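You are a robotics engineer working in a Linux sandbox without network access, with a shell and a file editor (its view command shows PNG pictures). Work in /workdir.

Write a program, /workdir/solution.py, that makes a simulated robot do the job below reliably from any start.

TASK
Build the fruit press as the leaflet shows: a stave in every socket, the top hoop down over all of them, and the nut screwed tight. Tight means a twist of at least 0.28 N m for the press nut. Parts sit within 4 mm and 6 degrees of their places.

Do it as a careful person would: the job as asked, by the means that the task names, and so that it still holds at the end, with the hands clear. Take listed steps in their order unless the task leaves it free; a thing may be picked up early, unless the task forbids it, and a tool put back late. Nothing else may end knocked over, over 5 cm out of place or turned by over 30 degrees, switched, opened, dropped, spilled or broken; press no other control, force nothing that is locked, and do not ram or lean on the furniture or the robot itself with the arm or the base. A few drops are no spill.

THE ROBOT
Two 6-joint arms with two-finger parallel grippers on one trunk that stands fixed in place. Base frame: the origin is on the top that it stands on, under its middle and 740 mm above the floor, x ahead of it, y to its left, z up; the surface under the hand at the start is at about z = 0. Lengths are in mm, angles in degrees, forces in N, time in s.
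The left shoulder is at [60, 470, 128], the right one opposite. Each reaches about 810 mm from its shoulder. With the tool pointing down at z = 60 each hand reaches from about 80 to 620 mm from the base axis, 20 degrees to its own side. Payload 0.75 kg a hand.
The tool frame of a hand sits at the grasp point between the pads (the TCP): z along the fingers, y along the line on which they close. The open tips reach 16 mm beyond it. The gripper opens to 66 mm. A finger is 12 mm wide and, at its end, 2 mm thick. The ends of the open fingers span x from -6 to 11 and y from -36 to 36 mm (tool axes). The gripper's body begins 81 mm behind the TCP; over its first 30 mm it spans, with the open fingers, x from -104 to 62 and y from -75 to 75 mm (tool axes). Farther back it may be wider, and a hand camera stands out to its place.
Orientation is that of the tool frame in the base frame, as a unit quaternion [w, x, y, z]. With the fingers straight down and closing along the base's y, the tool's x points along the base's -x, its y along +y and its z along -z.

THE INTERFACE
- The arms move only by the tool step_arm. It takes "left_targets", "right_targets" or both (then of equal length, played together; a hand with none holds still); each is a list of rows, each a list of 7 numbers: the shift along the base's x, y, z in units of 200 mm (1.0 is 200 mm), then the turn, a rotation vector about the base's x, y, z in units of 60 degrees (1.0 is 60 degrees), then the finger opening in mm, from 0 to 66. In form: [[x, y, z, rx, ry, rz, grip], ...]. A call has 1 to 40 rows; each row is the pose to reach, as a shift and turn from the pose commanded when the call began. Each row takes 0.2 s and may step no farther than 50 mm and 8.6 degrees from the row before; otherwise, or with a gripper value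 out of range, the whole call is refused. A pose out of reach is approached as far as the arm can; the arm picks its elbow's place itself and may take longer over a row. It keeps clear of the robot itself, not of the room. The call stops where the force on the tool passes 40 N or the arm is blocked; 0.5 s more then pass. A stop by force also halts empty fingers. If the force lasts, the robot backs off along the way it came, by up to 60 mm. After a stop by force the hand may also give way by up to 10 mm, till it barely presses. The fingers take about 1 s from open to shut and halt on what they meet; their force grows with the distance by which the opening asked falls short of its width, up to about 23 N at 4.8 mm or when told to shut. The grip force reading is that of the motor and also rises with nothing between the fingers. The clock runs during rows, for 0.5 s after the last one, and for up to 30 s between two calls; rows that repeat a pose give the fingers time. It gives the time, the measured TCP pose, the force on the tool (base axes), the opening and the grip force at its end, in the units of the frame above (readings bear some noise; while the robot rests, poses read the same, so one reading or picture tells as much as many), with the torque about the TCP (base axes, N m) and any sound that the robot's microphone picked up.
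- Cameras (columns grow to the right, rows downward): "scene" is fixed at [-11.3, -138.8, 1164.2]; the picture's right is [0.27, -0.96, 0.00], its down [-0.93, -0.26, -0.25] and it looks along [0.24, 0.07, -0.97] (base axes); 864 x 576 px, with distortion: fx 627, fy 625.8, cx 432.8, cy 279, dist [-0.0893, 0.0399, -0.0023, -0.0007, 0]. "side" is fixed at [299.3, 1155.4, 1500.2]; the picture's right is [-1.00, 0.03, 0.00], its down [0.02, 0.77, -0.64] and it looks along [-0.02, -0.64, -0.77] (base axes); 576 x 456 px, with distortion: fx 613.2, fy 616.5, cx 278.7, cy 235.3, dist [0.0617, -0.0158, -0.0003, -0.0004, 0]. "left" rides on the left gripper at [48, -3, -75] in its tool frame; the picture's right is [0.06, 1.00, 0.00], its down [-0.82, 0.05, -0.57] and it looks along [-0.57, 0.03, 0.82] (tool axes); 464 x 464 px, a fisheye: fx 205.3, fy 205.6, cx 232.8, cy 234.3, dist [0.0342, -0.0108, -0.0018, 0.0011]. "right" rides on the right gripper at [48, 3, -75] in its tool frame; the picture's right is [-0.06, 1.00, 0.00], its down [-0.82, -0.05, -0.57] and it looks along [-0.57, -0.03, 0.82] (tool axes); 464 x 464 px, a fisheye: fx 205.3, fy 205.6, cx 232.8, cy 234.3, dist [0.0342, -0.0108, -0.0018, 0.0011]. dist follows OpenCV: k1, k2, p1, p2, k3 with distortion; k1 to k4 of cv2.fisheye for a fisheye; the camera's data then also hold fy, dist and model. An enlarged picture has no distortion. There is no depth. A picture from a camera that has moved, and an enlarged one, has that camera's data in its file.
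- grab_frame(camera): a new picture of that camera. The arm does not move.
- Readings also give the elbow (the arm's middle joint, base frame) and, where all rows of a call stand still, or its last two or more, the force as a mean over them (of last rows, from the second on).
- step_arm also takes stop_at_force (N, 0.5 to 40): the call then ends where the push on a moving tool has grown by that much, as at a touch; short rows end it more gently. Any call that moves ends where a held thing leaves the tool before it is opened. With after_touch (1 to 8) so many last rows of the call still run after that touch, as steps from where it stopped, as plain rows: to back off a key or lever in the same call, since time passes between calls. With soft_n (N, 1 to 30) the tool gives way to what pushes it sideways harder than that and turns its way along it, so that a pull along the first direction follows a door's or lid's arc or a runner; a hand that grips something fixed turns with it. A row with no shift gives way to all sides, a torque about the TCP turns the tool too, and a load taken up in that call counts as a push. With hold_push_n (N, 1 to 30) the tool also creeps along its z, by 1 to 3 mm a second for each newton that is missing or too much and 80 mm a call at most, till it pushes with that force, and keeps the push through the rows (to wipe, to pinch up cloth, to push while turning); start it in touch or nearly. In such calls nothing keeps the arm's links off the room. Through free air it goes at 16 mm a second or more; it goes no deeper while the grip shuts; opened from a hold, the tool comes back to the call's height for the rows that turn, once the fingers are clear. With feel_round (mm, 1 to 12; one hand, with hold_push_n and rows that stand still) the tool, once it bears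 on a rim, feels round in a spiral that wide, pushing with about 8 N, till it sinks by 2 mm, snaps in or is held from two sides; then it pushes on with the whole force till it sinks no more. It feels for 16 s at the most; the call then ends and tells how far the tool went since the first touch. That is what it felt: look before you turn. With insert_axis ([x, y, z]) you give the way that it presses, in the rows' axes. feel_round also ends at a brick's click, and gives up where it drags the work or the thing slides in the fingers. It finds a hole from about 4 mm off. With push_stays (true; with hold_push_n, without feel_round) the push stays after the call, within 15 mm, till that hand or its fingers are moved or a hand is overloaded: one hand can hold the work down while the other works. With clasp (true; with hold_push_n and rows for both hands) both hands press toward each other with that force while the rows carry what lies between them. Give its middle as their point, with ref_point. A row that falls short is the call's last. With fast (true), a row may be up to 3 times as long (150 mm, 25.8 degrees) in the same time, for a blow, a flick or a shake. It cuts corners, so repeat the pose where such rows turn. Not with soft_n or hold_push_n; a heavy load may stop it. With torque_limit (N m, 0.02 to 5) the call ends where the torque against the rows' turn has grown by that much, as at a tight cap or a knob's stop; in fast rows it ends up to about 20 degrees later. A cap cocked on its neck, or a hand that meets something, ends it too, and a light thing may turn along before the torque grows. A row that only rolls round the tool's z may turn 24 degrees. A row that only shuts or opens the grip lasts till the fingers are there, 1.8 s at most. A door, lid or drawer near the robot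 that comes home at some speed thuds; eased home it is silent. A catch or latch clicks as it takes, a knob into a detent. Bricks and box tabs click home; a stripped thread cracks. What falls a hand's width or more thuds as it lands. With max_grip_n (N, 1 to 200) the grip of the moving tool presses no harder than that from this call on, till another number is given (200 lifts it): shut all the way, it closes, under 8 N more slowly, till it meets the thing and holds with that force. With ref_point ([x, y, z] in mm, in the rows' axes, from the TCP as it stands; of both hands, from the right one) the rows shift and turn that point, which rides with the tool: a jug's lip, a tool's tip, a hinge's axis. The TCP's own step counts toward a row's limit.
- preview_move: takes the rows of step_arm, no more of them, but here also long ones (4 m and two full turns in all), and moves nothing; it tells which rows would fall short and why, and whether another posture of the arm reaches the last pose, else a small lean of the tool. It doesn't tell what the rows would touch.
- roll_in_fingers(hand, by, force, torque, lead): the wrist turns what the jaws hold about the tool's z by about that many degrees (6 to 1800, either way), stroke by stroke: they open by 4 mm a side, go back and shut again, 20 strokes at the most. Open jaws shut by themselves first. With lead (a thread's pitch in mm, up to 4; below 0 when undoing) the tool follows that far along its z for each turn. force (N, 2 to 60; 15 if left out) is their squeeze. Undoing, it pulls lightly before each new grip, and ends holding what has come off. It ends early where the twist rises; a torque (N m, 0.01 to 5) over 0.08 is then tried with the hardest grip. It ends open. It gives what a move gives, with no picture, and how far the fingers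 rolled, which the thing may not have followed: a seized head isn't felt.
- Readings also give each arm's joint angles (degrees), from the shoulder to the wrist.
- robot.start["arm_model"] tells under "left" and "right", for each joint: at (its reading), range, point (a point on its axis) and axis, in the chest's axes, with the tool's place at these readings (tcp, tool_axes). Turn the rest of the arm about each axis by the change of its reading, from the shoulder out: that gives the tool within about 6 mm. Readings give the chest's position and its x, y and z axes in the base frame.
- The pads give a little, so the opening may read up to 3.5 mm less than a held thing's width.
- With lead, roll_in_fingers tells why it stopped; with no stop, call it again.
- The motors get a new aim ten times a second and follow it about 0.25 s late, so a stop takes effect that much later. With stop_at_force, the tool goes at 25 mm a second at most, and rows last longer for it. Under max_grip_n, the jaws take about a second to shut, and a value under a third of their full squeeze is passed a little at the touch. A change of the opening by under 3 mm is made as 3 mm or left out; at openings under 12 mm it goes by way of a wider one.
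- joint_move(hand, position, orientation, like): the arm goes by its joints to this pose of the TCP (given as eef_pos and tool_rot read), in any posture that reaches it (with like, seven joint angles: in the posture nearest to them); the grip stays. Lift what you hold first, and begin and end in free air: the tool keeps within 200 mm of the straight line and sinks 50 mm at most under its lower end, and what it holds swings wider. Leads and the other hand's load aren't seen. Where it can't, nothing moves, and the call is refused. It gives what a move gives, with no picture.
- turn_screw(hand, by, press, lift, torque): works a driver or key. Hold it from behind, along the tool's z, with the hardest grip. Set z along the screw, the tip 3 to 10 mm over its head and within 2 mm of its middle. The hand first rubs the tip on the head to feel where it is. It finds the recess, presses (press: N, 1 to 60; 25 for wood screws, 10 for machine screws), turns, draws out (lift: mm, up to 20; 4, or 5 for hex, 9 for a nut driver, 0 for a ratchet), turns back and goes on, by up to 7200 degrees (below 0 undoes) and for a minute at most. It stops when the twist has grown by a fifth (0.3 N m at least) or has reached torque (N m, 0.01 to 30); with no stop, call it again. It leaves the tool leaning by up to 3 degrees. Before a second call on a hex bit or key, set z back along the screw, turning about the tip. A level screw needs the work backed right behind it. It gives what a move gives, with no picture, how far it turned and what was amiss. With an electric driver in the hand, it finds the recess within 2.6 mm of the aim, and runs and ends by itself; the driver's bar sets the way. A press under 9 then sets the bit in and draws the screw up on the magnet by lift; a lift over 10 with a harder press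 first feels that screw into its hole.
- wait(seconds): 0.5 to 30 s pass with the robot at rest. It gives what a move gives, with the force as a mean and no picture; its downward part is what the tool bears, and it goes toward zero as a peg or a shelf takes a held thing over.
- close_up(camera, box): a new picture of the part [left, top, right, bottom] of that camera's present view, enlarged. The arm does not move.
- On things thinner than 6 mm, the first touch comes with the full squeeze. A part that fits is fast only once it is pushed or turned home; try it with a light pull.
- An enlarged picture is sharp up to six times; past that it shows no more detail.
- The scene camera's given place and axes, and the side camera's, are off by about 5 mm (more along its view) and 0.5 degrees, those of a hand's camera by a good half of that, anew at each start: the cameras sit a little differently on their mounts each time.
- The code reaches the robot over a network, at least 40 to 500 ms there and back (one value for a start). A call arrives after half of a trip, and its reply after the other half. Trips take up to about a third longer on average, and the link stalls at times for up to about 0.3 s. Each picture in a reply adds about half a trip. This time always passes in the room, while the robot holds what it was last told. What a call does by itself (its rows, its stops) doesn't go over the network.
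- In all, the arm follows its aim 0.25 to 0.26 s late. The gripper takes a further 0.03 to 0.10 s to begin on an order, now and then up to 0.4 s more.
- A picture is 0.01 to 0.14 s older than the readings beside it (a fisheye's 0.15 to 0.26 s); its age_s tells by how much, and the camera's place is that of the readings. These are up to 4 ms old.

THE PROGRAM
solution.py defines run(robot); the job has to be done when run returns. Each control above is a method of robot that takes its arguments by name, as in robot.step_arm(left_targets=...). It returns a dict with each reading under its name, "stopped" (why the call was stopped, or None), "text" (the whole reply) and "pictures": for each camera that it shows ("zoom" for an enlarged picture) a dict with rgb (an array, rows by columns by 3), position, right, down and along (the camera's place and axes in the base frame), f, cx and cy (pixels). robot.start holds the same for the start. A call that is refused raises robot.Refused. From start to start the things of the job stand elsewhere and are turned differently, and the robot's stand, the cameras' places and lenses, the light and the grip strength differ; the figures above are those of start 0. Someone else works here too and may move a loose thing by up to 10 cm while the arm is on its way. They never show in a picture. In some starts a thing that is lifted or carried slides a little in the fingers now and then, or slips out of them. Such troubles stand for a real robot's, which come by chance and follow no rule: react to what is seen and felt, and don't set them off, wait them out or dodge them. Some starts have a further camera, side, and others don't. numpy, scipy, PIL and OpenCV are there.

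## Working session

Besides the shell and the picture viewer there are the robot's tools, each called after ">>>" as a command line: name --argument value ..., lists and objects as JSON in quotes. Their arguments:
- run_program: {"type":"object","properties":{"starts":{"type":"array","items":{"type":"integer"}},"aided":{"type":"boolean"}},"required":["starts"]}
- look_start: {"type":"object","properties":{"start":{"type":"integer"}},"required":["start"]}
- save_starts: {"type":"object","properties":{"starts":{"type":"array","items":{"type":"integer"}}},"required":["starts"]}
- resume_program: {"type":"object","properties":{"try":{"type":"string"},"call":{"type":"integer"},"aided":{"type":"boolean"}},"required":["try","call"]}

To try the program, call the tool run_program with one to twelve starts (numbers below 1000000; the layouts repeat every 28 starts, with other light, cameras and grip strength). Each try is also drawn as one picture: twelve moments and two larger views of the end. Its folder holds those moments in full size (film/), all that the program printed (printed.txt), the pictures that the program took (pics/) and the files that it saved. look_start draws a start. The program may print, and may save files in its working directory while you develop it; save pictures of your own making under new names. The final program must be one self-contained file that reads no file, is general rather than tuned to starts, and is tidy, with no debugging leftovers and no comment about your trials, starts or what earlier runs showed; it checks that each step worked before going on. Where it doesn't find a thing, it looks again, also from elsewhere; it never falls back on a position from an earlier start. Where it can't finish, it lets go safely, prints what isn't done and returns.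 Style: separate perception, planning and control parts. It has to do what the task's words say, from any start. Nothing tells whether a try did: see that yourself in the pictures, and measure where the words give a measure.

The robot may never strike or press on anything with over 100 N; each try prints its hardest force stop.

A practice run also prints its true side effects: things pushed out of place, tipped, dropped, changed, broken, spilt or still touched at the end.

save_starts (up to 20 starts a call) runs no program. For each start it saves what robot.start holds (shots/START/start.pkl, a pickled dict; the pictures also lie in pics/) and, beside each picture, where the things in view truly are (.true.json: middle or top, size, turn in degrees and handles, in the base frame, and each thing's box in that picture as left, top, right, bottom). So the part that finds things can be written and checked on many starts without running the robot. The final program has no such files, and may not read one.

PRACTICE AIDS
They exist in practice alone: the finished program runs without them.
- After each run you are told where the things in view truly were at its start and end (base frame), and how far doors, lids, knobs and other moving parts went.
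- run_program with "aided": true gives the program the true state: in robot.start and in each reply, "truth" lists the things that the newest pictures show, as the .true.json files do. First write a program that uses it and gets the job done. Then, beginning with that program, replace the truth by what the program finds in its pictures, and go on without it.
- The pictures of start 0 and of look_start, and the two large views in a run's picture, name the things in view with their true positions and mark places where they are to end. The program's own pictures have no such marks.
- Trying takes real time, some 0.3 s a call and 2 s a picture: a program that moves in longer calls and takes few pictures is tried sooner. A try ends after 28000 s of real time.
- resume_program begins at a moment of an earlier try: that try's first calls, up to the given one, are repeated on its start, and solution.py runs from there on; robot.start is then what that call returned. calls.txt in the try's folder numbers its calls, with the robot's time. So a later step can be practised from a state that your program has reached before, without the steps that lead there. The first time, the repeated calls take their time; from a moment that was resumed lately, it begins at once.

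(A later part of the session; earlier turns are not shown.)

```bash
cd /workdir; cat src/00_head.py src/20_parts.py; cat dev/hooks.py dev/dv.py dev/st.py dev/go.sh dev/e_x.py dev/brief.sh
```

```text
"""Builds the fruit press of the leaflet with two arms.

Order of work: strainer disc, lower hoop, ten staves, top hoop, press plate,
two crossed press blocks, washer, press nut.

Lengths are in mm and angles in degrees.  A pose is a 4x4 matrix.  A part's own
frame sits at the middle of its underside, with z up.
"""
import collections
import contextlib
import functools
import itertools

import cv2
import numpy as np
from scipy.optimize import least_squares
from scipy.spatial import ConvexHull
from scipy.spatial.transform import Rotation


class Setback(Exception):
    """A step did not work out."""


class Impasse(Setback):
    """There is nothing to be tried as things stand."""


# A fit to a picture that shows too little ends in a ValueError.
TROUBLES = Setback, ValueError
# =============================================================================
# The things, with their measures
# =============================================================================

FLOOR, SOCKET_TOP, COLLAR_TOP, RIM_TOP, SPINDLE_TOP = 40.0, 59.0, 66.1, 53.8, 192.0
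STAVE_LENGTH, STAVE_CIRCLE = 110.0, 57.6
RACK_FLOOR, RACK_TOP, RACK_SLOTS = 6.0, 30.0, (-90, -45, 0, 45, 90)
THREAD_START, NUT_SEAT = 179.0, 167.0


def press_rims():
    """The pan with its spout, the collar and the spindle."""
    shape = Shape(Tube(0, 101.2, 0, FLOOR), Tube(98, 101.2, 0, RIM_TOP), Tube(72.3, 75, FLOOR, COLLAR_TOP),
                  Tube(0, 6, FLOOR, SPINDLE_TOP - 1), box((-126, -100), (-4, 4), (0, 42)))
    shape.ring(101.2, RIM_TOP, 4).ring(98, RIM_TOP, 4, darker=-1)
    shape.ring(75, COLLAR_TOP, 4, darker=1).ring(72.3, COLLAR_TOP, 4, darker=-1)
    return shape.ring(5, SPINDLE_TOP, 1).barrel(6, UP * (SPINDLE_TOP - 45), UP * (SPINDLE_TOP - 3))


@functools.cache
def press_shape(filled=()):
    """The whole base with its four feet and ten sockets, and with staves in the sockets at these yaws."""
    shape = press_rims()
    for yaw in filled:
        shape.hull(Hull(stave_solid(STAVE_CIRCLE, FLOOR).corners @ about_z(yaw).T), 8)
    for k in range(10):
        R = about_z(36 * k)
        for radius, side in ((49.7, -1), (52.1, 1)):
            shape.line(R @ (radius, -15, SOCKET_TOP + 1.1), R @ (radius, 15, SOCKET_TOP + 1.1), 4, side * R[:, 0])
        for side in (-1, 1):
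            shape.line(R @ (52.6, 14.5 * side, SOCKET_TOP), R @ (64.4, 14.5 * side, SOCKET_TOP), 2.5, -side * R[:, 1])
    for k in range(4):
        foot = np.array([(106, -9, 4), (122, -9, 4), (122, 9, 4), (106, 9, 4)]) @ about_z(45 + 90 * k).T
        shape.solids.append(Hull(np.r_[foot, foot * (1, 1, 0)]))
        for a, b in zip(foot, foot[1:]):
            shape.line(a, b, 3)
    return shape


def stave_solid(x=0.0, z=0.0):
    levels = ((0, 2), (4, 0), (STAVE_LENGTH - 4, 0), (STAVE_LENGTH, 2))
    return Hull([(x + i * (5 - cut), j * (14 - cut), z + level) for i in (-1, 1) for j in (-1, 1) for level, cut in levels])


def stave_shape():
    """Its short edges tell as much as its long ones, so they get as many samples."""
    shape = Shape(stave_solid())
    for a, b in shape.solids[0].ridges():
        shape.line(a, b, max(0.6, norm(b - a) / 20))
    return shape


@functools.cache
def rack_shape(filled):
    """A rack with staves in these of its slots."""
    shape = Shape().hull(box((-111.8, 111.8), (-23.3, 23.3), (0, RACK_TOP)), 4)
    for x in RACK_SLOTS:
        if x in filled:
            shape.hull(stave_solid(x, RACK_FLOOR), 4)
        else:
            rim = np.array([(x - 6, -15.2), (x + 6, -15.2), (x + 6, 15.2), (x - 6, 15.2)])
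            for a, b in zip(rim, np.roll(rim, 1, 0)):
                shape.line((*a, RACK_TOP), (*b, RACK_TOP))
    return shape


def nut_shape():
    shape = Shape().tube(6.45, 16, 0, 22, 1.5)
    for side in (-1, 1):
        x = 43.0 * side
        shape.solids += [Hull([(a * side, *p[:2] + (0, 16)) for a in (15, 38) for p in circle(4.7, 0)]),
                         Hull(np.r_[circle(5, 8, x=x), circle(8.5, 13, x=x), circle(8.5, 19, x=x), circle(5, 24, x=x)])]
        shape.barrel(4.8, (17 * side, 0, 16), (34 * side, 0, 16))
        shape.ring(8.5, 13, 2, x=x).ring(8.5, 19, 2, x=x).ring(5, 24, 2, x=x)
    return shape


def leaflet_shape():
    corners = [(0, -210, 0), (0, 210, 0), (140, 210, 262), (140, -210, 262)]
    shape = Shape(Hull(corners + [(188, -210, 0), (188, 210, 0)]))
    for a, b in zip(corners, corners[1:] + corners[:1]):
        shape.line(a, b, 10)
    return shape


def foot_plates(shoulders):
    """The rims of the plates on which the arms stand, without their rear sides."""
    shape, rim = Shape(), circle(110.4, 4.5, 8) @ about_z(-157.5).T
    for shoulder in shoulders:
        for a, b in itertools.pairwise(rim + shoulder * (1, 1, 0)):
            shape.line(a, b, 6)
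    return shape


def finger_shape(width):
    """Both fingers in the tool's frame, with the edges of their ends."""
    shape = Shape()
    for side in (-1, 1):
        def at(x, out, z):
            return x, side * (width / 2 + out), z

        levels = ((16, -1.6, 8.5, 0, 1.7), (-36, -20, 22, 4, 25.5), (-52, -27, 31, 7, 29), (-76, -19, 25, 7, 29))
        shape.solids.append(Hull([at(x, out, z) for z, *xs, inner, outer in levels for x in xs for out in (inner, outer)]))
        shape.line(at(-1.6, 0, 16), at(8.5, 0, 16), 0.5)
        shape.line(at(-1.6, 0, 16), at(-15.3, 3.9, -24), 1.5).line(at(8.5, 1.7, 16), at(16.8, 19.4, -24), 1.5)
    return shape


class Kind:
    """A kind of thing: its shape, the turn after which it looks the same (0 if round) and its colour.

    The colour is given as ranges of warmth, greenness and lightness against the
    table's, and shows at the face points.  It may stand at any yaw unless a range is given.
    Its rests are the ways in which it can lie on the table, the handiest first.
    """

    def __init__(self, name, shape, period, faces, colour, reversible=False, rests=(np.eye(3),), yaws=None):
        self.name, self.shape, self.period, self.colour, self.rests = name, shape, period, colour, rests
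        self.faces = np.asarray(faces, float)
        self.flips = [np.eye(4), pose(2 * shape.bounds[0], about_y(180))][:1 + reversible]
        self.yaws = yaws or (0, period or 1)

    def alike(self, T):
        """The poses in which it takes the same room as at T."""
        return [U @ flip for U in turned(T, self.period) for flip in self.flips]

    def middle(self, T):
        return carry(T, self.shape.bounds[0])

    def righted(self, T):
        """The same pose with a reversible thing's z pointing up rather than down."""
        return max((T @ flip for flip in self.flips), key=lambda U: U[2, 2])

    def spread(self, T, lean, yaw, side, height):
        """How far off a pose may be; the yaw of a round thing that lies level is left alone."""
        return lean, lean, yaw if self.period or abs(T[2, 2]) < 0.99 else 0.01, side, side, height


RED = (0.9, 2.0), (-0.75, -0.25), (-2.0, -0.3)
OAK = (0.6, 1.1), (0.0, 0.13), (-0.8, 0.2)
WALNUT = (0.5, 1.05), (-0.14, 0.0), (-1.6, -0.45)
BLACK = (-0.15, 0.35), (-0.08, 0.08), (-3.0, -0.55)
STEEL = (0.12, 0.45), (-0.08, 0.08), (-1.2, 0.4)
BRASS = (0.4, 1.8), (0.12, 0.45), (-1.1, 0.4)
PAPER = (0.15, 0.5), (-0.08, 0.08), (-0.45, 0.6)

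UPSIDE_DOWN, ON_ITS_SIDES = about_y(180), (about_y(90), about_y(90) @ about_z(90))

RIMS = press_rims()
PRESS = Kind("press", press_shape(), 36, np.r_[circle(87, FLOOR), circle(68, SOCKET_TOP)], RED)
FEET = Kind("press", PRESS.shape, 90, np.r_[circle(119, 4, 4), circle(106, 4, 4)] @ about_z(45).T, RED)
RACK = Kind("rack", rack_shape(RACK_SLOTS), 180, [(x, y, 116) for x in RACK_SLOTS for y in (-6, 6)], OAK)
EMPTY_RACK = Kind("rack", rack_shape(()), 180, [(x, y, RACK_TOP) for x in (-70, 25, 70) for y in (-19, 19)], WALNUT)
STRAINER = Kind("strainer disc", Shape().tube(6.75, 46, 0, 3, 2).tube(6.75, 14, 3, 15, 1.5), 0, circle(35, 3), STEEL)
LOWER_HOOP = Kind("lower hoop", Shape().tube(65.35, 68.5, 0, 20), 0, circle(67, 20, 24), BLACK, True)
STAVE = Kind("stave", stave_shape(), 180, [(0, y, STAVE_LENGTH) for y in (-8, 0, 8)], OAK, True, ON_ITS_SIDES)
TOP_HOOP = Kind("top hoop", Shape(Tube(48.5, 68.3, 0, 19), Tube(46.8, 70, 0, 2)).ring(48.7, 19).ring(68.1, 19).ring(70, 0),
                0, circle(58, 19), RED)
PLATE = Kind("press plate", Shape().tube(7.1, 45, 0, 12, 2).tube(7.1, 21, 12, 25, 1.5), 0, circle(35, 12), OAK)
BLOCK = Kind("press block", Shape().hull(box((-34, 34), (-20, 20), (0, 39)), 2).ring(7.1, 39, 1.5), 180,
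             [(x, y, 39) for x in (-27, -15, 15, 27) for y in (-13, 13)], WALNUT, True, (np.eye(3), *ON_ITS_SIDES))
WASHER = Kind("washer", Shape().tube(6.75, 19, 0, 9, 1.5), 0, circle(13, 9), BRASS, True)
NUT = Kind("press nut", nut_shape(), 180, np.r_[circle(11, 22, 4), [(x, 0, 22) for x in (-43, -26, 26, 43)]], BLACK)
LEAFLET = Kind("leaflet", leaflet_shape(), 360,
               [(0.47 * a, y, 0.88 * a) for a in (8, 80, 150, 220, 289) for y in (-202, -100, 0, 100, 202)], PAPER, yaws=(-45, 45))
STOCK = (PRESS, RACK, RACK, LEAFLET, TOP_HOOP, LOWER_HOOP, PLATE, STRAINER, BLOCK, BLOCK, NUT, WASHER)
import pickle, time, traceback, copy, io
np.set_printoptions(precision=1,suppress=True,linewidth=200)
LOG=[]; OUT=open('log.txt','w'); STATE=dict(calls=0,clock=0,b=None,quiet=0); MOVES=[]
def note(*a): print(*a,file=OUT,flush=True)
_G=globals()
_NAMES={id(k.shape):n for n,k in list(_G.items()) if isinstance(k,Kind) and n!='FEET'}; _NAMES[id(RIMS)]='RIMS'
def keep(name,view,**k):
    if not hasattr(view,'raw'): view.raw=cv2.imencode('.png',view.image.astype(np.uint8),[cv2.IMWRITE_PNG_COMPRESSION,1])[1]
    LOG.append(dict(name=name,png=view.raw,camera=view.camera.copy(),focal=view.focal,centre=view.centre,lens=view.lens,distortion=view.distortion,call=STATE['calls'],**k))
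_measure=measure
def measure(view,shape,start,spread,others=(),pivot=None,**k):
    f=_measure(view,shape,start,spread,others,pivot,**k)
    if not STATE['quiet']:
        n=_NAMES.get(id(shape),'other'); px=visible_edges(view,shape,f.pose,others)[1]
        keep(n,view,pose=f.pose,start=start,spread=spread,px=px,support=f.support,pivot=pivot,others=[(_NAMES[id(s)],T) for s,T in others if id(s) in _NAMES],screens=[T for s,T in view.screens],width=STATE.get('width'))
        note('    #%d %s %.2f n%d'%(len(LOG)-1,n,f.support,f.count),step_between(start,f.pose,start[:3,3] if pivot is None else pivot))
    return f
_candidates=candidates
def candidates(view,kind,*a,**k):
    STATE['quiet']+=1; t=time.process_time()
    try: r=_candidates(view,kind,*a,**k)
    finally: STATE['quiet']-=1
    keep('search '+kind.name,view); note('   #%d candidates %s'%(len(LOG)-1,kind.name),[tuple(np.r_[T[:2,3],yaw_of(T)].round().astype(int).tolist()) for T in r],'%.1fs'%(time.process_time()-t)); return r
_suspects=suspects
def _kn(known): return [(_NAMES[id(s)],T) for s,T in known if id(s) in _NAMES]
_scored=scored
def scored(view,kind,poses,depth,known):
    STATE['quiet']+=1
    try: r=_scored(view,kind,poses,depth,known)
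    finally: STATE['quiet']-=1
    keep('scored '+kind.name,view,pose=r[0][1],support=r[0][0],px=visible_edges(view,kind.shape,r[0][1],known)[1],poses=poses,known=_kn(known),table=view.table)
    note('    #%d scored'%(len(LOG)-1),[(round(s,2),kind.middle(T).round().astype(int).tolist(),round(lean_of(T))) for s,T in r[:3]]); return r
_rummage=rummage
def rummage(view,kind,centre,known):
    r=_rummage(view,kind,centre,known); keep('rummage '+kind.name,view,px=visible_edges(view,kind.shape,r[0])[1],centre_=centre,known=_kn(known),table=view.table); return r
def suspects(view,kind,centre,known,starts=()):
    t=time.process_time(); n=len(LOG); r=_suspects(view,kind,centre,known,starts)
    note('   #%d suspects %s at %s'%(n,kind.name,centre),[(round(float(p[0][0]),2),kind.middle(p[0][1]).round().astype(int).tolist(),round(lean_of(p[0][1]))) for p in r],'%.1fs'%(time.process_time()-t)); return r
_second=Finder.second_look
def second_look(self,kind,pairs,eye):
    s,T=_second(self,kind,pairs,eye); note('   #%d SECOND %s %.2f'%(len(LOG)-1,kind.name,s),'' if T is None else 'at %s lean %.0f'%(kind.middle(T),lean_of(T))); return s,T
Finder.second_look=second_look
class Spy:
    def __init__(s,r): s.r=r; s.start=r.start; s.Refused=r.Refused
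    def __getattr__(s,n):
        def f(**k):
            STATE['calls']+=1; r=getattr(s.r,n)(**k); STATE['clock']=r.get('clock') or STATE['clock']
            if r.get('stopped') or 'sound' in r.get('text','') or 'out of reach' in r.get('text',''): note('    !',n,r.get('stopped'),'|',' '.join(l for l in r['text'].split('\n') if not l.startswith(('left_','right_','chest','clock')))[:300],r.get('sound'))
            return r
        return f
def where(arm):
    w=STATE['b'].world; T=arm.load_pose if arm.load else arm.tool; P=np.eye(4) if w.press.pose is None else w.press.pose
    return '%s %s lean %.1f w%.1f c%d t%.0f'%(arm.hand[0],carry(inverse(P),T[:3,3]),lean_of(T if arm.load else T@pose((0,0,0),FINGERS_DOWN)),arm.width,STATE['calls'],STATE['clock'])
def spy(cls,name):
    g=getattr(cls,name); static=isinstance(cls.__dict__[name],staticmethod)
    def f(*a,**k):
        c=STATE['calls']; arm=next(x for x in a if isinstance(x,Arm))
        if name=='look': STATE['width']=arm.width; return g(*a,**k)
        r=g(*a,**k); extra=''
        if name in('trim','slide'): extra=step_between(arm.tool,a[1],carry(arm.tool,a[2] if name=='trim' else PAD))
        if name=='stroke': extra='twist %.2f'%STATE.pop('twist',0)
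        if name=='see_load': extra=step_between(arm.grasp.tool,inverse(arm.in_hand),carry(arm.grasp.tool,PAD))
        if name=='see_nut': extra=np.r_[a[2].pose[:3,3],yaw_of(a[2].pose)]
        note('  %s%s %s +%d'%(name,'' if r is None else '=%s'%r,where(arm),STATE['calls']-c),extra); return r
    setattr(cls,name,staticmethod(f) if static else f)
for _n in('trim','slide','grip','look'): spy(Arm,_n)
spy(Rig,'go'); spy(Rig,'see_load'); spy(Handler,'peck'); spy(Builder,'stroke'); spy(Builder,'see_nut')
_roll=Arm.roll
def roll(self,*a,**k):
    r=_roll(self,*a,**k); STATE['twist']=max(STATE.get('twist',0),self.twist); return r
Arm.roll=roll
_follow=Arm.follow
def follow(self,path,*a,**k):
    q,u=self.q.copy(),self.command.copy(); r=_follow(self,path,*a,**k); MOVES.append((self.hand,len(path),k.get('free',True),q,u,path[-1],self.q.copy(),self.command.copy(),self.play.copy(),STATE['clock'])); return r
Arm.follow=follow
_next=next_move
def next_move(world,seat):
    t=time.process_time(); m=_next(world,seat)
    if isinstance(m,Shove): note('SHOVE %s %s gape %.1f from %s by %s (%.1fs)'%(seat.kind.name,m.arm.hand,m.gape,m.thing.pose[:3,3],m.shift,time.process_time()-t)); return m
    if isinstance(m,Swap): note('SWAP %s %s pinch %d cost %.1f (%.1fs)'%(seat.kind.name,m.arm.hand,PINCHES[seat.kind].index(m.grasp),m.cost,time.process_time()-t)); return m
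    note('MOVE %s %s grasp %d cost %.1f drop %g %s from %s to %s (%.1fs)'%(seat.kind.name,m.arm.hand,(GRASPS[seat.kind]+[None]*(100-len(GRASPS[seat.kind]))+PINCHES[seat.kind]).index(m.grasp),m.cost,m.leave.drop,'' if m.seat is seat else 'RELAY',m.thing.pose[:3,3],carry(inverse(world.press.pose),m.seat.pose[:3,3]),time.process_time()-t)); return m
_misfit=Seat.misfit
def misfit(self,T):
    r=_misfit(self,T); note('  MISFIT %s %.2f'%(self.kind.name,r),step_between(np.eye(4),inverse(self.pose)@T,np.zeros(3))); return r
Seat.misfit=misfit
_place=World.place
def place(self,thing,T):
    if thing.pose is None: note('  FOUND %s %s yaw %.0f lean %.0f'%(thing.kind.name,T[:3,3],yaw_of(T),lean_of(T)))
    return _place(self,thing,T)
World.place=place
def _setback(self,*a):
    Exception.__init__(self,*a); st=[f.name for f in traceback.extract_stack()[:-1] if f.name not in('f','<lambda>')]
    if 'column' not in st and not ('best_overlook' in st and 'leaning' in st): note('SETBACK',*a,'c%d'%STATE['calls'],'/'.join(st[-5:]))
Setback.__init__=_setback
def _registry():
    r={n:k for n,k in _G.items() if isinstance(k,(Kind,type)) and getattr(k,'__module__',None)==Kind.__module__}
    r.update({'%s/%d'%(k.name,i):g for k,gs in GRASPS.items() for i,g in enumerate(gs+PINCHES[k])}); return r
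def dump(obj,path,robot):
    ids={id(v):n for n,v in _registry().items()}; ids[id(robot)]='robot'
    class P(pickle.Pickler):
        def persistent_id(s,o): return ids.get(id(o))
    with open(path,'wb') as f: P(f).dump(obj)
def checkpoint(b):
    note('CHECKPOINT call %d'%STATE['calls']); dump((b,STATE['calls']),'state_%d.pkl'%STATE['calls'],b.robot)
Arm.keep_outs=keep_outs(np.array([60,470,128.])); Thing.misses=0
def restore(robot,path):
    reg=_registry(); reg['robot']=robot
    class U(pickle.Unpickler):
        def persistent_load(s,n): return reg[n]
    b,STATE['calls']=U(open(path,'rb')).load(); STATE['b']=b; return b
def _slim(self):
    d=dict(self.__dict__); d['image']=np.zeros((2,2,3),np.float32); d['fields']={}; d['zoom']=None; d.pop('raw',None); return d
View.__getstate__=_slim
def _slim_arm(self):
    d=dict(self.__dict__); d['reply']={k:v for k,v in d['reply'].items() if k!='pictures'}; return d
Arm.__getstate__=_slim_arm
def _checked(name):
    g=getattr(Builder,name)
    def f(self,*a):
        try: checkpoint(self)
        except Exception as e: note('no checkpoint',repr(e))
        return g(self,*a)
    setattr(Builder,name,f)
_checked('advance'); _checked('tighten')
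_init=Builder.__init__
def init(self,robot): STATE['b']=self; _init(self,robot)
Builder.__init__=init
_run=run
def run(robot):
    robot=Spy(robot)
    try: _G.get('experiment',_run)(robot)
    except Exception: traceback.print_exc(file=OUT); print(traceback.format_exc(limit=-3))
    finally:
        note('END calls %d clock %.0f cpu %.0f'%(STATE['calls'],STATE['clock'],time.process_time())); pickle.dump(LOG,open('log.pkl','wb')); pickle.dump(MOVES,open('moves.pkl','wb'))
class Enough(Exception): pass
CFG=dict(restore=None,fills=99,p=0,seed=0,per=1,kinds=None,share=(0.1,0.95))
_fill=Builder.fill
def fill(self,seat):
    if CFG['fills']<=0: raise Enough()
    _fill(self,seat); CFG['fills']-=1
Builder.fill=fill
_follow2=Arm.follow
def follow(self,path,*a,**k):
    if self.load and len(path)>12 and CFG['p'] and getattr(self.load,'drops',0)<CFG['per'] and (not CFG['kinds'] or self.load.kind.name in CFG['kinds']):
        rng=np.random.default_rng(CFG['seed']*100000+STATE['calls'])
        if rng.random()<CFG['p']:
            n=max(2,int(len(path)*rng.uniform(*CFG['share']))); self.load.drops=getattr(self.load,'drops',0)+1
            _follow2(self,path[:n],free=False,rest=0); self.opening=min(66,self.width+8); note('INJECT drop',self.load.kind.name,where(self),self.load_pose[:3,3])
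            _follow2(self,path[n:n+3] or path[-1:],free=False,rest=0); raise Setback('injected drop')
    return _follow2(self,path,*a,**k)
Arm.follow=follow
def resumed(robot):
    b=restore(robot,'/workdir/runs/'+CFG['restore']) if CFG['restore'] else Builder(robot)
    if 'prepare' in _G: prepare(b)
    try: b.build()
    except Setback as s: print('Stopped',s)
    except Enough: pass
    b.withdraw(); print(b.undone())
experiment=resumed
import sys; sys.path.insert(0,'/workdir/dev')
from fitgeo import *; import pickle,glob
def img(e): return e['image'] if 'image' in e else cv2.imdecode(e['png'],1)
def mkview(e):
    c=e['camera']; v=View(dict(right=c[:3,0],down=c[:3,1],along=c[:3,2],position=c[:3,3],rgb=img(e),f=e['focal'][0],fy=e['focal'][1],cx=e['centre'][0],cy=e['centre'][1],model=e['lens'],dist=e['distortion'])); return v
def getlog(n,start=None): return pickle.load(open(glob.glob('/workdir/runs/%03d_start%s/log.pkl'%(n,'*' if start is None else start))[0],'rb'))
def show(L,idx,cols=4,h=400,scale=1,dots=True):
    ims=[]
    for i in idx:
        e=L[i]; im=cv2.resize(img(e),None,fx=scale,fy=scale,interpolation=cv2.INTER_CUBIC)
        if dots:
            for p in e.get('px',[]): cv2.circle(im,tuple(int(round(c*16)) for c in (p+.5)*scale-.5),10,(0,255,0),-1,cv2.LINE_AA,4)
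        ims.append(im)
    sheet(ims,['%d %s %.2f'%(i,L[i]['name'],L[i].get('support',0)) for i in idx],cols=cols,h=h)
if __name__=='__main__':
    a=sys.argv[1].split(':'); L=getlog(int(a[0]),a[1] if len(a)>1 else None); idx=[int(x) for x in sys.argv[2:]]; show(L,idx,cols=min(4,len(idx)),h=400 if len(idx)>3 else 560,scale=1 if len(idx)>3 else 2)
import sys,os,pickle,time; sys.path.insert(0,'/workdir/dev')
import lib; from lib import *
np.set_printoptions(precision=1,suppress=True,linewidth=200)
Arm.keep_outs=keep_outs(np.array([60,470,128.])); Thing.misses=0
def state(path):
    G=vars(lib); reg={n:k for n,k in G.items() if isinstance(k,(Kind,type))}; reg['robot']=None
    reg.update({'%s/%d'%(k.name,i):g for k,gs in GRASPS.items() for i,g in enumerate(gs+PINCHES[k])})
    class U(pickle.Unpickler):
        def persistent_load(s,n): return reg[n]
    return U(open('/workdir/runs/'+path,'rb')).load()[0]
def gname(k,g): return (GRASPS[k]+[None]*(100-len(GRASPS[k]))+PINCHES[k]).index(g)
#!/bin/bash
echo "CFG.update($1)" > /workdir/dev/e_x.py; [ -n "$2" ] && echo -e "$2" >> /workdir/dev/e_x.py
cd /workdir && python3 dev/build.py dev/hooks.py dev/e_x.py && echo built
CFG.update()
del experiment
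#!/bin/bash
grep -v '^  slide\|^  grip\|^  trim\|^  go \|^    #\|see_load\|^  stroke\|see_nut' /workdir/runs/$(printf %03d $1)_start${2:-*}/log.txt | tr -s ' ' | cut -c1-190
```

```bash
cd /workdir; grep -c "FOUND rack" runs/*/log.txt 2>/dev/null | awk -F: '$2>2'; grep -h "SETBACK" runs/0{29,30,31,32,33,34,35}_start*/log.txt | sed 's/ c[0-9]* .*//' | sort | uniq -c | sort -rn | head -30; cat src/60_control.py | sed -n 1,200p
```

```text
     15 SETBACK the right arm was stopped: out of reach
      9 SETBACK the press block has moved
      3 SETBACK the press nut has moved
      3 SETBACK the press block was missed
      3 SETBACK no arm can bring a stave to its place
      3 SETBACK no arm can bring a press nut to its place
      2 SETBACK the strainer disc has moved
      2 SETBACK the stave has moved
      2 SETBACK the rack has moved
      2 SETBACK the press block could not be fitted
      2 SETBACK the left arm was stopped: stopped in row 5 (left hand): the force on the tool passed its limit at 48 N (the readings are from after the stop); the commanded pose is now the measured one
      1 SETBACK the washer sticks on its way down
      1 SETBACK the top hoop has moved
      1 SETBACK the strainer disc is not seen where it should be
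      1 SETBACK the stave was missed
      1 SETBACK the stave does not go in
      1 SETBACK the stave could not be fitted
      1 SETBACK the press plate has moved
      1 SETBACK the press nut could not be fitted
      1 SETBACK the lower hoop has moved
      1 SETBACK the left arm was stopped: stopped in row 8 (left hand): the held thing left the tool; the commanded pose is now the measured one
      1 SETBACK the left arm was stopped: stopped in row 6 (left hand): the held thing left the tool; the commanded pose is now the measured one
      1 SETBACK the left arm was stopped: stopped in row 15 (left hand): the force on the tool passed its limit at 40 N (the readings are from after the stop); the commanded pose is now the measured one
      1 SETBACK the left arm was stopped: stopped in row 12 (left hand): the held thing left the tool; the commanded pose is now the measured one
      1 SETBACK the left arm was stopped: out of reach
      1 SETBACK the fingers did not get to the stave
      1 SETBACK the fingers did not get to the press nut
      1 SETBACK no arm can bring a press block to its place
# =============================================================================
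# Control: one arm
# =============================================================================

class Arm:
    """One arm: its readings, its commanded posture and the play between the two.

    Friction lets each joint rest anywhere in a band round its command.  The
    band's middle and half width are tracked, and every move commands a joint
    beyond its goal by just that much.
    """

    STILL = np.array([0.02, 0.03, 0.03, 0.04, 0.04, 0.1])
    SCATTER = np.array([0.08, 0.15, 0.22, 0.1, 0.1, 0.15])

    def __init__(self, robot, hand):
        self.robot, self.hand = robot, hand
        start = robot.start
        self.linkage = Linkage(np.add(start["arm_model"][hand]["point"][1], start["chest position"]))
        self.keep_outs = keep_outs(self.linkage.shoulder)
        self.read(start)
        self.fisheye = View(start["pictures"][hand])
        self.given_mount = inverse(self.reading) @ self.fisheye.camera
        self.calibration = Calibration(self.linkage, self.given_mount)
        self.command, self.opening, self.in_step = self.linkage.joints(self.reading), 66.0, False
        self.play = np.zeros((6, 2))
        self.doubt = np.tile(np.diag([0.2, 0.12]) ** 2, (6, 1, 1))
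        self.stopped = None
        self.load = self.grasp = self.in_hand = None

    def read(self, reply):
        w, x, y, z = reply[self.hand + "_tool_rot"]
        self.reading = pose(reply[self.hand + "_eef_pos"], Rotation.from_quat([x, y, z, w]).as_matrix())
        q = np.array(reply[self.hand + "_joint angles"], float)[[0, 1, 3, 4, 5, 6]]
        q *= [-1, 1, 1, -1, 1, -1] if self.hand == "left" else 1
        weights = np.r_[[1 / 0.06] * 3, [1 / 0.08] * 3]
        misfit = step_between(self.linkage.tool(q), self.reading, self.reading[:3, 3])
        rows = np.r_[self.linkage.jacobian(q) * weights[:, None], np.eye(6) / 0.04]
        self.q = q + np.linalg.lstsq(rows, np.r_[misfit * weights, np.zeros(6)], rcond=None)[0]
        self.width = reply[self.hand + "_grip_width"]
        self.twist = abs(np.dot(reply[self.hand + "_ft_torque"], self.reading[:3, 2]))
        self.reply = reply

    @property
    def tool(self):
        return self.calibration.tool(self.q)

    @property
    def load_pose(self):
        return self.tool @ self.in_hand

    @property
    def burden(self):
        """What it holds, as a list of (shape, pose) pairs."""
        return [(self.load.kind.shape, self.load_pose)] if self.load else []

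    @property
    def is_holding(self):
        return max(self.grasp.width - 4.5, 0.5) < self.width < self.grasp.width + 3.5

    def could_hold(self, T):
        """Whether the pads would lie flat on the load if that were at the pose T."""
        G = self.grasp.tool
        step = step_between(G, inverse(T) @ self.tool, carry(G, PAD))
        return norm(np.cross(step[:3], G[:3, 1])) < 12 and abs(step[3:] @ G[:3, 1]) < 4.5

    def tool_for(self, T, z):
        """The tool pose that has the load over the pose T at the height z."""
        return shifted(T, UP * (z - T[2, 3])) @ inverse(self.in_hand)

    def outlook(self, T):
        """The view, for planning, that the hand's camera would have with the tool at T."""
        self.fisheye.camera = T @ self.calibration.mount()
        self.fisheye.screens = [(finger_shape(self.width), T)] + ([(self.load.kind.shape, T @ self.in_hand)] if self.load else [])
        return self.fisheye

    def look(self, points=None):
        """A picture of the hand's camera, enlarged on the points if there are any."""
        if points is None:
            view = camera_view(self.robot, self.hand)
        else:
            view = View(self.robot.close_up(camera=self.hand, box=self.outlook(self.tool).box_round(points))["pictures"]["zoom"])
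        misfit = step_between(self.linkage.tool(self.q), view.camera @ inverse(self.given_mount), self.linkage.tool(self.q)[:3, 3])
        self.q = self.q + np.linalg.solve(self.linkage.jacobian(self.q), misfit)
        view.camera = self.tool @ self.calibration.mount()
        view.screens = [(finger_shape(self.width), self.tool)]
        return view

    def band(self, q):
        """Middle and half width of the range in which reading minus command comes to rest."""
        load = loads(q)
        middle = np.array([0, 0, 0.25, 0, 0.1, 0]) + np.array([0, 2.07, 0, 0.6, 0.36, 0]) * load
        half = np.array([0.14, 0.46 + 1.13 * abs(load[1]), 0.4, 0.12, 0.23, 0.24])
        return middle + self.play[:, 0], np.maximum(half + self.play[:, 1], 0.3 * half)

    def send(self, commands, **options):
        """Plays joint commands as rows, with more put in where they are too far apart."""
        rows = [q for a, b in zip([self.command, *commands], commands) for q in self.linkage.rows_between(a, b)]
        self.stopped = None
        while rows and not self.stopped:
            origin = self.linkage.tool(self.command)
            steps = [step_between(origin, self.linkage.tool(q), origin[:3, 3]) for q in rows[:40]]
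            targets = [[*map(float, step[3:] / 200), *map(float, step[:3] / 60), float(self.opening)] for step in steps]
            try:
                reply = self.robot.step_arm(**{self.hand + "_targets": targets}, **options)
            except self.robot.Refused as refusal:
                raise Setback(f"a move was refused: {refusal}") from refusal
            self.read(reply)
            self.command, rows = rows[len(steps) - 1], rows[40:]
            self.stopped = reply["stopped"] or ("out of reach" if "out of reach" in reply["text"] else None)
        if self.stopped:
            self.command, self.in_step = self.q - self.band(self.q)[0], False
        return not self.stopped

    def follow(self, path, free=True, rest=1):
        """Moves through postures.  In free air the outcome corrects the friction bands, and a stop is a setback."""
        commands, command, last, way = [], self.command, self.q, np.zeros(6)
        for q in path:
            moves = np.abs(q - last) > self.STILL
            way, last = np.where(moves, np.sign(q - last), way), np.where(moves, q, last)
            middle, half = self.band(last)
            if not commands and len(path) > 1:
                commands.append(np.where(moves, self.q - middle + 0.7 * way * half, command))
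            command = np.where(way != 0, last - middle + way * half, command)
            commands.append(command.clip(JOINT_LOW + [2, 2, 12, 2, 2, 2], JOINT_HIGH - 2))
        before = self.q
        if not self.send(commands + commands[-1:] * rest) and free:
            raise Setback(f"the {self.hand} arm was stopped: {self.stopped}")
        if free:
            self.learn(way, min(np.abs(self.q - before).max(), 40))

    def learn(self, way, travel):
        self.doubt += np.diag([0.02 + 0.002 * travel, 0.005 + 0.001 * travel]) ** 2
        middle, half = self.band(self.q)
        for j in np.flatnonzero(way):
            sight = np.array([1.0, -way[j]])
            gain = self.doubt[j] @ sight / (sight @ self.doubt[j] @ sight + (0.8 * self.SCATTER[j]) ** 2)
            self.play[j] += gain * (self.q[j] - self.command[j] - middle[j] + way[j] * half[j])
            self.doubt[j] -= np.outer(gain, sight @ self.doubt[j])

    def fall_in_step(self):
        """Makes the commanded posture known again, by a joint move on the spot."""
        T = self.linkage.tool(self.command)
        x, y, z, w = Rotation.from_matrix(T[:3, :3]).as_quat()
        with contextlib.suppress(self.robot.Refused):
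            self.read(self.robot.joint_move(hand=self.hand, position=[float(v) for v in T[:3, 3]],
                                            orientation=[float(v) for v in (w, x, y, z)],
                                            like=self.reply[self.hand + "_joint angles"]))
            self.in_step = True

    def slide(self, T, pace=6.0, **options):
        """Moves the tool along a straight line, pace mm a row."""
        start = self.tool
        step = step_between(start, T, start[:3, 3])
        count = int(max(norm(step[3:]) / pace, norm(step[:3]) / 4)) + 1
        path = [self.calibration.joints(blend(start, T, (i + 1) / count)) for i in range(count)]
        if any(q is None for q in path):
            raise Setback("a pose is out of reach")
        self.follow(path, **options)

    def trim(self, T, point, side, height=2.0, angle=1.0, along=UP):
        """Brings a point of the tool within side, height (taken along a direction) and angle of its place.

        Every joint that is moved lands a little off, so only those move that are worth it.
        """
        weights = np.eye(6) / angle
        weights[3:, 3:] = np.eye(3) / side + np.outer(along, along) * (1 / height - 1 / side)
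        for _ in range(5):
            pivot = carry(self.tool, point)
            miss = weights @ step_between(self.tool, T, pivot)
            if norm(miss) < 1:
                return
            slopes = weights @ self.linkage.jacobian(self.q, carry(self.linkage.tool(self.q), point))
            choices = []
            for used in list(itertools.product((0, 1), repeat=6))[1:]:
                part = slopes * used
                change = np.linalg.solve(part.T @ part + 0.01 * np.eye(6), part.T @ miss)
                left = np.sum((miss - part @ change) ** 2)
                choices.append((left + 0.35 * np.sum((part * self.SCATTER) ** 2), tuple(change)))
            self.follow([self.q + min(choices)[1]])

    def grip(self, opening):
        """Sets the fingers' opening with the arm at ease, pushing on nothing."""
        self.doubt[1:3, 0, 0] += 0.15 ** 2
        self.opening = opening
        self.send([self.q - self.band(self.q)[0]] * 2)

    def roll(self, angle, **options):
        """Rolls the tool on by an angle, gently; False if it was stopped."""
        shares = np.linspace(0, 1, int(abs(angle) / 6) + 2)[1:]
        return self.send([self.command + np.eye(6)[5] * angle * share for share in [*shares, 1]], **options)
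```

```bash
cd /workdir; cat src/44_rummage.py; grep -n "def differs" -A8 src/*.py; grep -n "def footprint" -A12 src/*.py; grep -n "def overlook" -A14 src/*.py; cat dev/dry.py
```

```text
# =============================================================================
# Perception: finding a thing that has fallen
# =============================================================================

RUMMAGE_REACH, RUMMAGE_CELL = 175.0, 2.5


def laid_flat(view, centre):
    """The table round the centre, as a camera in the view's place would show it looking straight down.

    What is screened off is left black.
    """
    x, y, height = view.eye
    grid = table_grid(*[(value - RUMMAGE_REACH, value + RUMMAGE_REACH) for value in centre[:2]], RUMMAGE_CELL)[::-1]
    smooth = cv2.GaussianBlur(view.image, (0, 0), 0.35 * RUMMAGE_CELL * view.scale_at(centre))
    pixels = view.pixels(grid)
    seen = view.shows(pixels, 0) & ~view.hidden(grid.reshape(-1, 3)).reshape(grid.shape[:2])
    return View(dict(rgb=view.sample(pixels, smooth) * seen[..., None], position=view.eye, right=(1, 0, 0), down=(0, -1, 0), along=-UP,
                     f=height / RUMMAGE_CELL, cx=(x - grid[0, 0, 0]) / RUMMAGE_CELL, cy=(grid[0, 0, 1] - y) / RUMMAGE_CELL))


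def strange_edges(view, known):
    """The edge fields of a picture, with the edges of the known (shape, pose) pairs struck out."""
    struck = np.zeros((BINS, *view.size[::-1]), np.uint8)
    for pair in known:
        _, pixels, normals = visible_edges(view, *pair, [other for other in known if other is not pair])
        x, y = pixels.round().astype(int).T
        struck[direction_bins(normals), y, x] = 1
    struck = np.array([cv2.dilate(layer, np.ones((3, 3))) for layer in struck | np.roll(struck, 1, 0) | np.roll(struck, -1, 0)])
    return np.minimum(edge_fields(view.image), np.where(struck, np.float32(0.3), np.float32(1)))


def rests(kind):
    return [np.eye(3), UPSIDE_DOWN, *(ON_ITS_SIDES if kind.period else ())]


def settled(kind, T, eye):
    """The pose flat on the table that looks most like T from the eye."""
    ups = [R[2] * sign for R in rests(kind) for sign in (1, -1)]
    up = max((T[:3, :3] @ up for up in ups), key=lambda up: up[2])
    middle = kind.middle(T)
    T = nudged(T, np.r_[unit(np.cross(up, UP)) * np.degrees(np.arccos(min(up[2], 1))), 0, 0, 0], middle)
    return shifted(T, (middle - eye) * carry(T, kind.shape.corners)[:, 2].min() / (eye - middle)[2])


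def attitudes(kind, count):
    """Random rotations of a thing, each with a height for its lowest point.  Many are nearly level, as things come to rest."""
    rng = np.random.default_rng(0)
    for i, R in zip(range(count), itertools.cycle(rests(kind))):
        if i % 3:
            yield Rotation.random(random_state=rng).as_matrix(), rng.choice([0, 0, 25, 50, 90, 140])
        else:
            yield about_z(rng.uniform(0, 360)) @ turn(rng.normal(size=3) * 5) @ R, rng.choice([0, 0, 40, 145])


def rummage(view, kind, centre, known):
    """Likely poses of a thing that lies near the centre, any way up and on anything, the likeliest first.

    Its outline in each of many attitudes is shifted over the picture.
    """
    plan, rim = laid_flat(view, centre), int(1.6 * kind.shape.bounds[1] / RUMMAGE_CELL) + 4
    layers = np.r_[strange_edges(plan, known), [likeness(plan.image, view.table, kind.colour)]].astype(np.float32)
    layers[:, cv2.erode(plan.image[..., 0], np.ones((5, 5))) == 0] = 0.15
    layers = np.pad(layers, ((0, 0), (rim, rim), (rim, rim)), constant_values=0.15)
    middle, (columns, rows) = kind.shape.bounds[0], plan.size

    def gathered(cells):
        corners = rim + cells[:, :2].clip(-rim, rim)
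        return sum(layers[layer, y:y + rows, x:x + columns] for (x, y), layer in zip(corners, cells[:, 2])) / len(cells)

    found = []
    for R, floor in attitudes(kind, 4500 if kind.period else 1800):
        height = floor - ((kind.shape.corners - middle) @ R[2]).min()
        point = plan.eye + (centre - plan.eye) * (1 - height / plan.eye[2])
        T, origin = pose(point - R @ middle, R), plan.pixels(point)
        _, pixels, normals = visible_edges(plan, kind.shape, T)
        if height > 0.6 * plan.eye[2] or len(pixels) < 12:
            continue
        outline = np.unique(np.c_[(pixels - origin).round(), direction_bins(normals)].astype(int), axis=0)
        inside = np.c_[(plan.pixels(carry(T, kind.shape.core)) - origin).round(), np.full(len(kind.shape.core), BINS)].astype(int)
        scores = gathered(thinned(outline, 48)) * np.sqrt(gathered(thinned(inside, 12))) * len(outline) ** 0.15
        _, score, _, cell = cv2.minMaxLoc(scores)
        ray = plan.camera[:3, :3] @ plan.rays(cell)
        swivel = np.degrees(np.cross(unit(point - plan.eye), ray))
        found.append((score, nudged(T, np.r_[swivel, plan.eye + ray * (height - plan.eye[2]) / ray[2] - point], point)))
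    return [T for _, T in sorted(found, key=lambda entry: -entry[0])]


def distinct(kind, poses, count):
    """The first poses that differ in attitude."""
    def is_like(A, B):
        x, _, z = np.diag(A[:3, :3].T @ B[:3, :3])
        return (abs(z) if len(kind.flips) > 1 else z) > 0.97 and (abs(x) > 0.93 or not kind.period)

    kept = []
    for T in poses:
        if len(kept) < count and not any(is_like(T, U) for U in kept):
            kept.append(T)
    return kept


def credibility(view, kind, T, known):
    """From 0 to 1: how far a thing at the pose T shows in its colour, and where no known thing of its kind accounts for that."""
    points, (warmth, greenness, (dark, light)) = carry(T, kind.shape.core), kind.colour
    pixels = view.pixels(points)
    shown = view.shows(pixels) & ~view.hidden(points, known, -1.5)
    fresh = alike = shown * likeness(view.sample(pixels), view.table, (warmth, greenness, (dark - 0.8, light + 0.2)))
    for U in [U for shape, U in known if shape is kind.shape]:
        fresh = fresh * ~kind.shape.hides(carry(inverse(U), 2 * points - view.eye), carry(inverse(U), view.eye), 5)
    return (alike.sum() / max(shown.sum(), 1)) ** 0.75 * min(1, fresh.mean() / 0.4) ** 0.5


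def lookalikes(kind, T, eye):
    """Poses that are easily taken for T from the eye: rolled about the thing's length, or tipped toward the eye."""
    middle, length = kind.middle(T), T[:3, np.ptp(kind.shape.corners, axis=0).argmax()]
    across = unit(np.cross(length, middle - eye))
    turns = [length * angle for angle in range(25, 151, 25)] + [across * angle for angle in (-15, 15)]
    return [nudged(T, np.r_[vector, 0, 0, 0], middle) for vector in turns]


def scored(view, kind, poses, depth, known):
    """(score, pose) pairs, the best first, for the fits from some poses and from those that look like them."""
    def pair(start, spread=(4, 4, 4, 4, 4, depth), odds=0.95):
        fit = measure(view, kind.shape, start, spread, known, kind.middle(start))
        return odds * fit.support * min(1, fit.count / 100) * credibility(view, kind, fit.pose, known), fit.pose

    def ranked(pairs):
        return sorted(pairs, key=lambda pair: -pair[0])

    level = distinct(kind, [settled(kind, T, view.eye) for T in poses], 4)
    pairs = ranked([pair(T, kind.spread(T, 1, 4, 4, 3), 1.0) for T in level] + [pair(T) for T in poses])
    doubtful = distinct(kind, [T for _, T in pairs], 3) if 0.3 < pairs[0][0] < 0.85 else []
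    return ranked(pairs + [pair(U) for T in doubtful for U in lookalikes(kind, T, view.eye)])


def suspects(view, kind, centre, known, starts=()):
    """For each place near the centre where a thing may lie, its (score, pose) pairs; the best place first."""
    centre, places = centre * (1, 1, 0), []
    for T in [*starts, *rummage(view.closer(centre + circle(1.2 * RUMMAGE_REACH, 0)), kind, centre, known)[:300]]:
        ray = unit(kind.middle(T) - view.eye)
        poses = next((poses for way, poses in places if norm(way - ray) * norm(centre - view.eye) < 23), None)
        if poses is None:
            places.append((ray, [T]))
        else:
            poses.append(T)
    findings = []
    for _, poses in places[:len(starts) + 4]:
        poses = distinct(kind, poses, 10)
        close = view.closer(np.concatenate([carry(T, kind.shape.frame(15)) for T in poses[:4]]))
        findings.append(scored(close, kind, poses, 10, known))
    return sorted((pairs for pairs in findings if pairs[0][0] > 0.35), key=lambda pairs: -pairs[0][0])
src/10_geometry.py:75:def differs(A, B, angle, distance):
src/10_geometry.py-76-    step = step_between(A, B, A[:3, 3])
src/10_geometry.py-77-    return norm(step[:3]) > angle or norm(step[3:]) > distance
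src/10_geometry.py-78-
src/10_geometry.py-79-
src/10_geometry.py-80-def blend(A, B, share):
src/10_geometry.py-81-    return nudged(A, step_between(A, B, A[:3, 3]) * share, A[:3, 3])
src/10_geometry.py-82-
src/10_geometry.py-83-
src/50_planning.py:40:def footprint(kind):
src/50_planning.py-41-    """The room on the table that a thing keeps from others."""
src/50_planning.py-42-    points = (circle(101, 0, 24) if kind is PRESS else part_skin(kind))[:, :2]
src/50_planning.py-43-    heights = -15, kind.shape.corners[:, 2].max() + 15
src/50_planning.py-44-    return Shape(Hull([(*point, z) for point in points[ConvexHull(points).vertices] for z in heights]))
src/50_planning.py-45-
src/50_planning.py-46-
src/50_planning.py-47-def limb(a, b, radius):
src/50_planning.py-48-    """A rod from a to b, as a (shape, pose) pair."""
src/50_planning.py-49-    z = unit(b - a)
src/50_planning.py-50-    x = unit(np.cross(z, (0.31, 0.9, 0.3)))
src/50_planning.py-51-    return Shape(Tube(0, radius, -0.6 * radius, norm(b - a) + 0.6 * radius)), pose(a, np.stack([x, np.cross(z, x), z], 1))
src/50_planning.py-52-
src/50_planning.py:188:def overlook(arm, point, tilt=0, roll=0, side=0):
src/50_planning.py-189-    """The posture in which the fingers point at a place from 200 mm higher up."""
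src/50_planning.py-190-    R = (about_z(heading(point - arm.linkage.shoulder)) @ turn((side, 0, 0)) @ about_y(-tilt) @ about_z(roll)
src/50_planning.py-191-         @ FINGERS_DOWN)
src/50_planning.py-192-    return leaning(arm, pose(point + R[:, 2] * 200 / R[2, 2], R), point)[0]
src/50_planning.py-193-
src/50_planning.py-194-
src/50_planning.py-195-def spanner(arm, nut, height, roll=0.0):
src/50_planning.py-196-    """The posture with the fingers' ends astride the nut's axis, at a height over its underside."""
src/50_planning.py-197-    point = nut[:3, 3] + UP * height
src/50_planning.py-198-    R = about_z(heading(point - arm.linkage.shoulder)) @ FINGERS_DOWN
src/50_planning.py-199-    return np.r_[leaning(arm, pose(point - R @ (0, 0, 6), R), point)[0][:5], roll]
"""Kinematic dry run of the whole control flow: dry.py STARTS (>=100: one or two loose things moved)"""
from st import *
import tplan, traceback, copy
REAL=fixtures(np.array([60,470,128.])); REAL[1]=limb(UP*80,np.array([-180,0,680]),21)
def follow(self,path,free=True,rest=1):
    b=B[0]; w=b.world
    if len(path)>12:
        pts=hand_skin(self.width)
        if self.load: pts=np.r_[pts,carry(self.in_hand,part_skin(self.load.kind))]
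        other=w.other(self); obs=w.obstacles()+arm_solids(other,other.q,other.width)
        if 'go' in [f.name for f in traceback.extract_stack()[-2:]]:
            g=[arm_clearance(self,q,pts,obs) for q in path]
            room=min(self.linkage.room(q) for q in path)
            if min(g[3:-3])<3 and min(g[3:-3])<min(g[0],g[-1])-1.6: EV.append('tight%.0f(%s)'%(min(g[3:-3]),CUR[0]))
            if room<0: EV.append('room%.0f(%s)'%(room,CUR[0]))
    nom=min(clearance(carry(self.linkage.tool(q-self.band(q)[0]),hand_skin(self.width))+UP*0,[]) *0+min(S.gap(carry(inverse(U)@self.linkage.tool(q-self.band(q)[0]),hand_skin(self.width))).min() for S,U in REAL) for q in path[::2])
    if nom<2: EV.append('BODY%.0f(%s)'%(nom,CUR[0]))
    self.q=np.array(path[-1]); self.command=self.q.copy()
Arm.follow=follow
Arm.fall_in_step=lambda s:None
def grip(self,o): self.opening=o; self.width=o if o or not self.grasp or SH[0] else self.grasp.width
Arm.grip=grip
Arm.trim=lambda s,*a,**k:None
def _sl(s,a):
    p=unveiling(a,s.world.standing())
    if p: z=a.load_pose[2,3]; a.q=p[-1]; EV.append("up%.0f(%s)"%(a.load_pose[2,3]-z,CUR[0][:5]))
Rig.see_load=_sl
Rig.locate=lambda s,*a,**k:None
Rig.see_press=lambda s,a:True
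Rig.see_fingers=lambda s,a:None
Builder.survey=lambda s:None
SH=[0]; CUR=['']; EV=[]; B=[None]
_sh=Handler.shove
def shove(self,m):
    T=m.thing.pose; SH[0]=1; EV.append('SHOVE%d(%s)'%(m.gape,CUR[0]))
    try: _sh(self,m)
    finally: SH[0]=0
    m.thing.pose=shifted(T,m.shift-(0 if m.gape else 12)*unit(m.shift))
    for a in self.arms: self.park(a)
Handler.shove=shove
def find(self,things):
    for t in things: t.pose=t.last_pose
Finder.find=find
Finder.review=lambda s:[s.park(a) for a in s.arms]
def tighten(self):
    nut=self.world.occupant(self.world.steps[-1][0]); arm=self.nearest(nut.pose[:3,3]); self.travel(arm,spanner(arm,nut.pose,42)); self.is_tight=True
Builder.tighten=tighten
_adv=Builder.advance
def advance(self,seat): CUR[0]=seat.kind.name; _adv(self,seat)
Builder.advance=advance
_take=Handler.take
def take(self,m):
    if not isinstance(m,Swap) and m.seat.base is not self.world.press: EV.append('relay(%s)'%CUR[0])
    _take(self,m)
Handler.take=take
_rel=Handler.release
lib.print=lambda *a:EV.append('<%s|%s>'%(' '.join(map(str,a)),CUR[0]))
def displace(w,rng):
    for k in range(200):
        th=rng.choice([t for t in w.known() if t.kind in GRASPS and not t.seat]); T=th.pose
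        U=upright(*(T[:2,3]+circle(rng.uniform(40,100),0,36)[rng.integers(36),:2]),0,yaw_of(T)+rng.uniform(-40,40))
        if not all(lo<v<hi for v,(lo,hi) in zip(U[:2,3],((0,620),(-560,560)))): continue
        if clearance(carry(U,part_skin(th.kind))+UP*12,w.obstacles(th))>12:
            th.pose=U; return '%s->%s'%(th.kind.name,U[:2,3].round())
for s in map(int,sys.argv[1:]):
    b=state('025_start34/state_388.pkl'); B[0]=b; EV.clear(); t0=time.time(); rng=np.random.default_rng(s)
    w=tplan.mkworld(s); w.arms=b.arms; b.world=w; note=''
    for a in b.arms:
        a.q=PARKED.copy(); a.width=66; a.load=None; a.calibration.values[:6]=rng.normal(size=6)*1.7; a.calibration.local=np.eye(4)
    if s>=100: note=[displace(w,rng) for k in range(3)]
    try:
        for a in b.arms:
            for tilt, roll, side in ((15, 0, 0), (20, 80, 12), (35, -10, 0), (15, -80, -12)):
                CUR[0]='cal'; b.travel(a, overlook(a, carry(w.press.pose, (0, 0, 50)), tilt, roll, side))
        b.build()
    except Setback as e: EV.append('STOP %s'%e)
    b.withdraw()
    print(s,s%28,note,'OK' if not b.undone() else 'FAIL '+str(b.undone()[:1]),' '.join(EV)[:700],'%.0fs'%(time.time()-t0),flush=True)
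```

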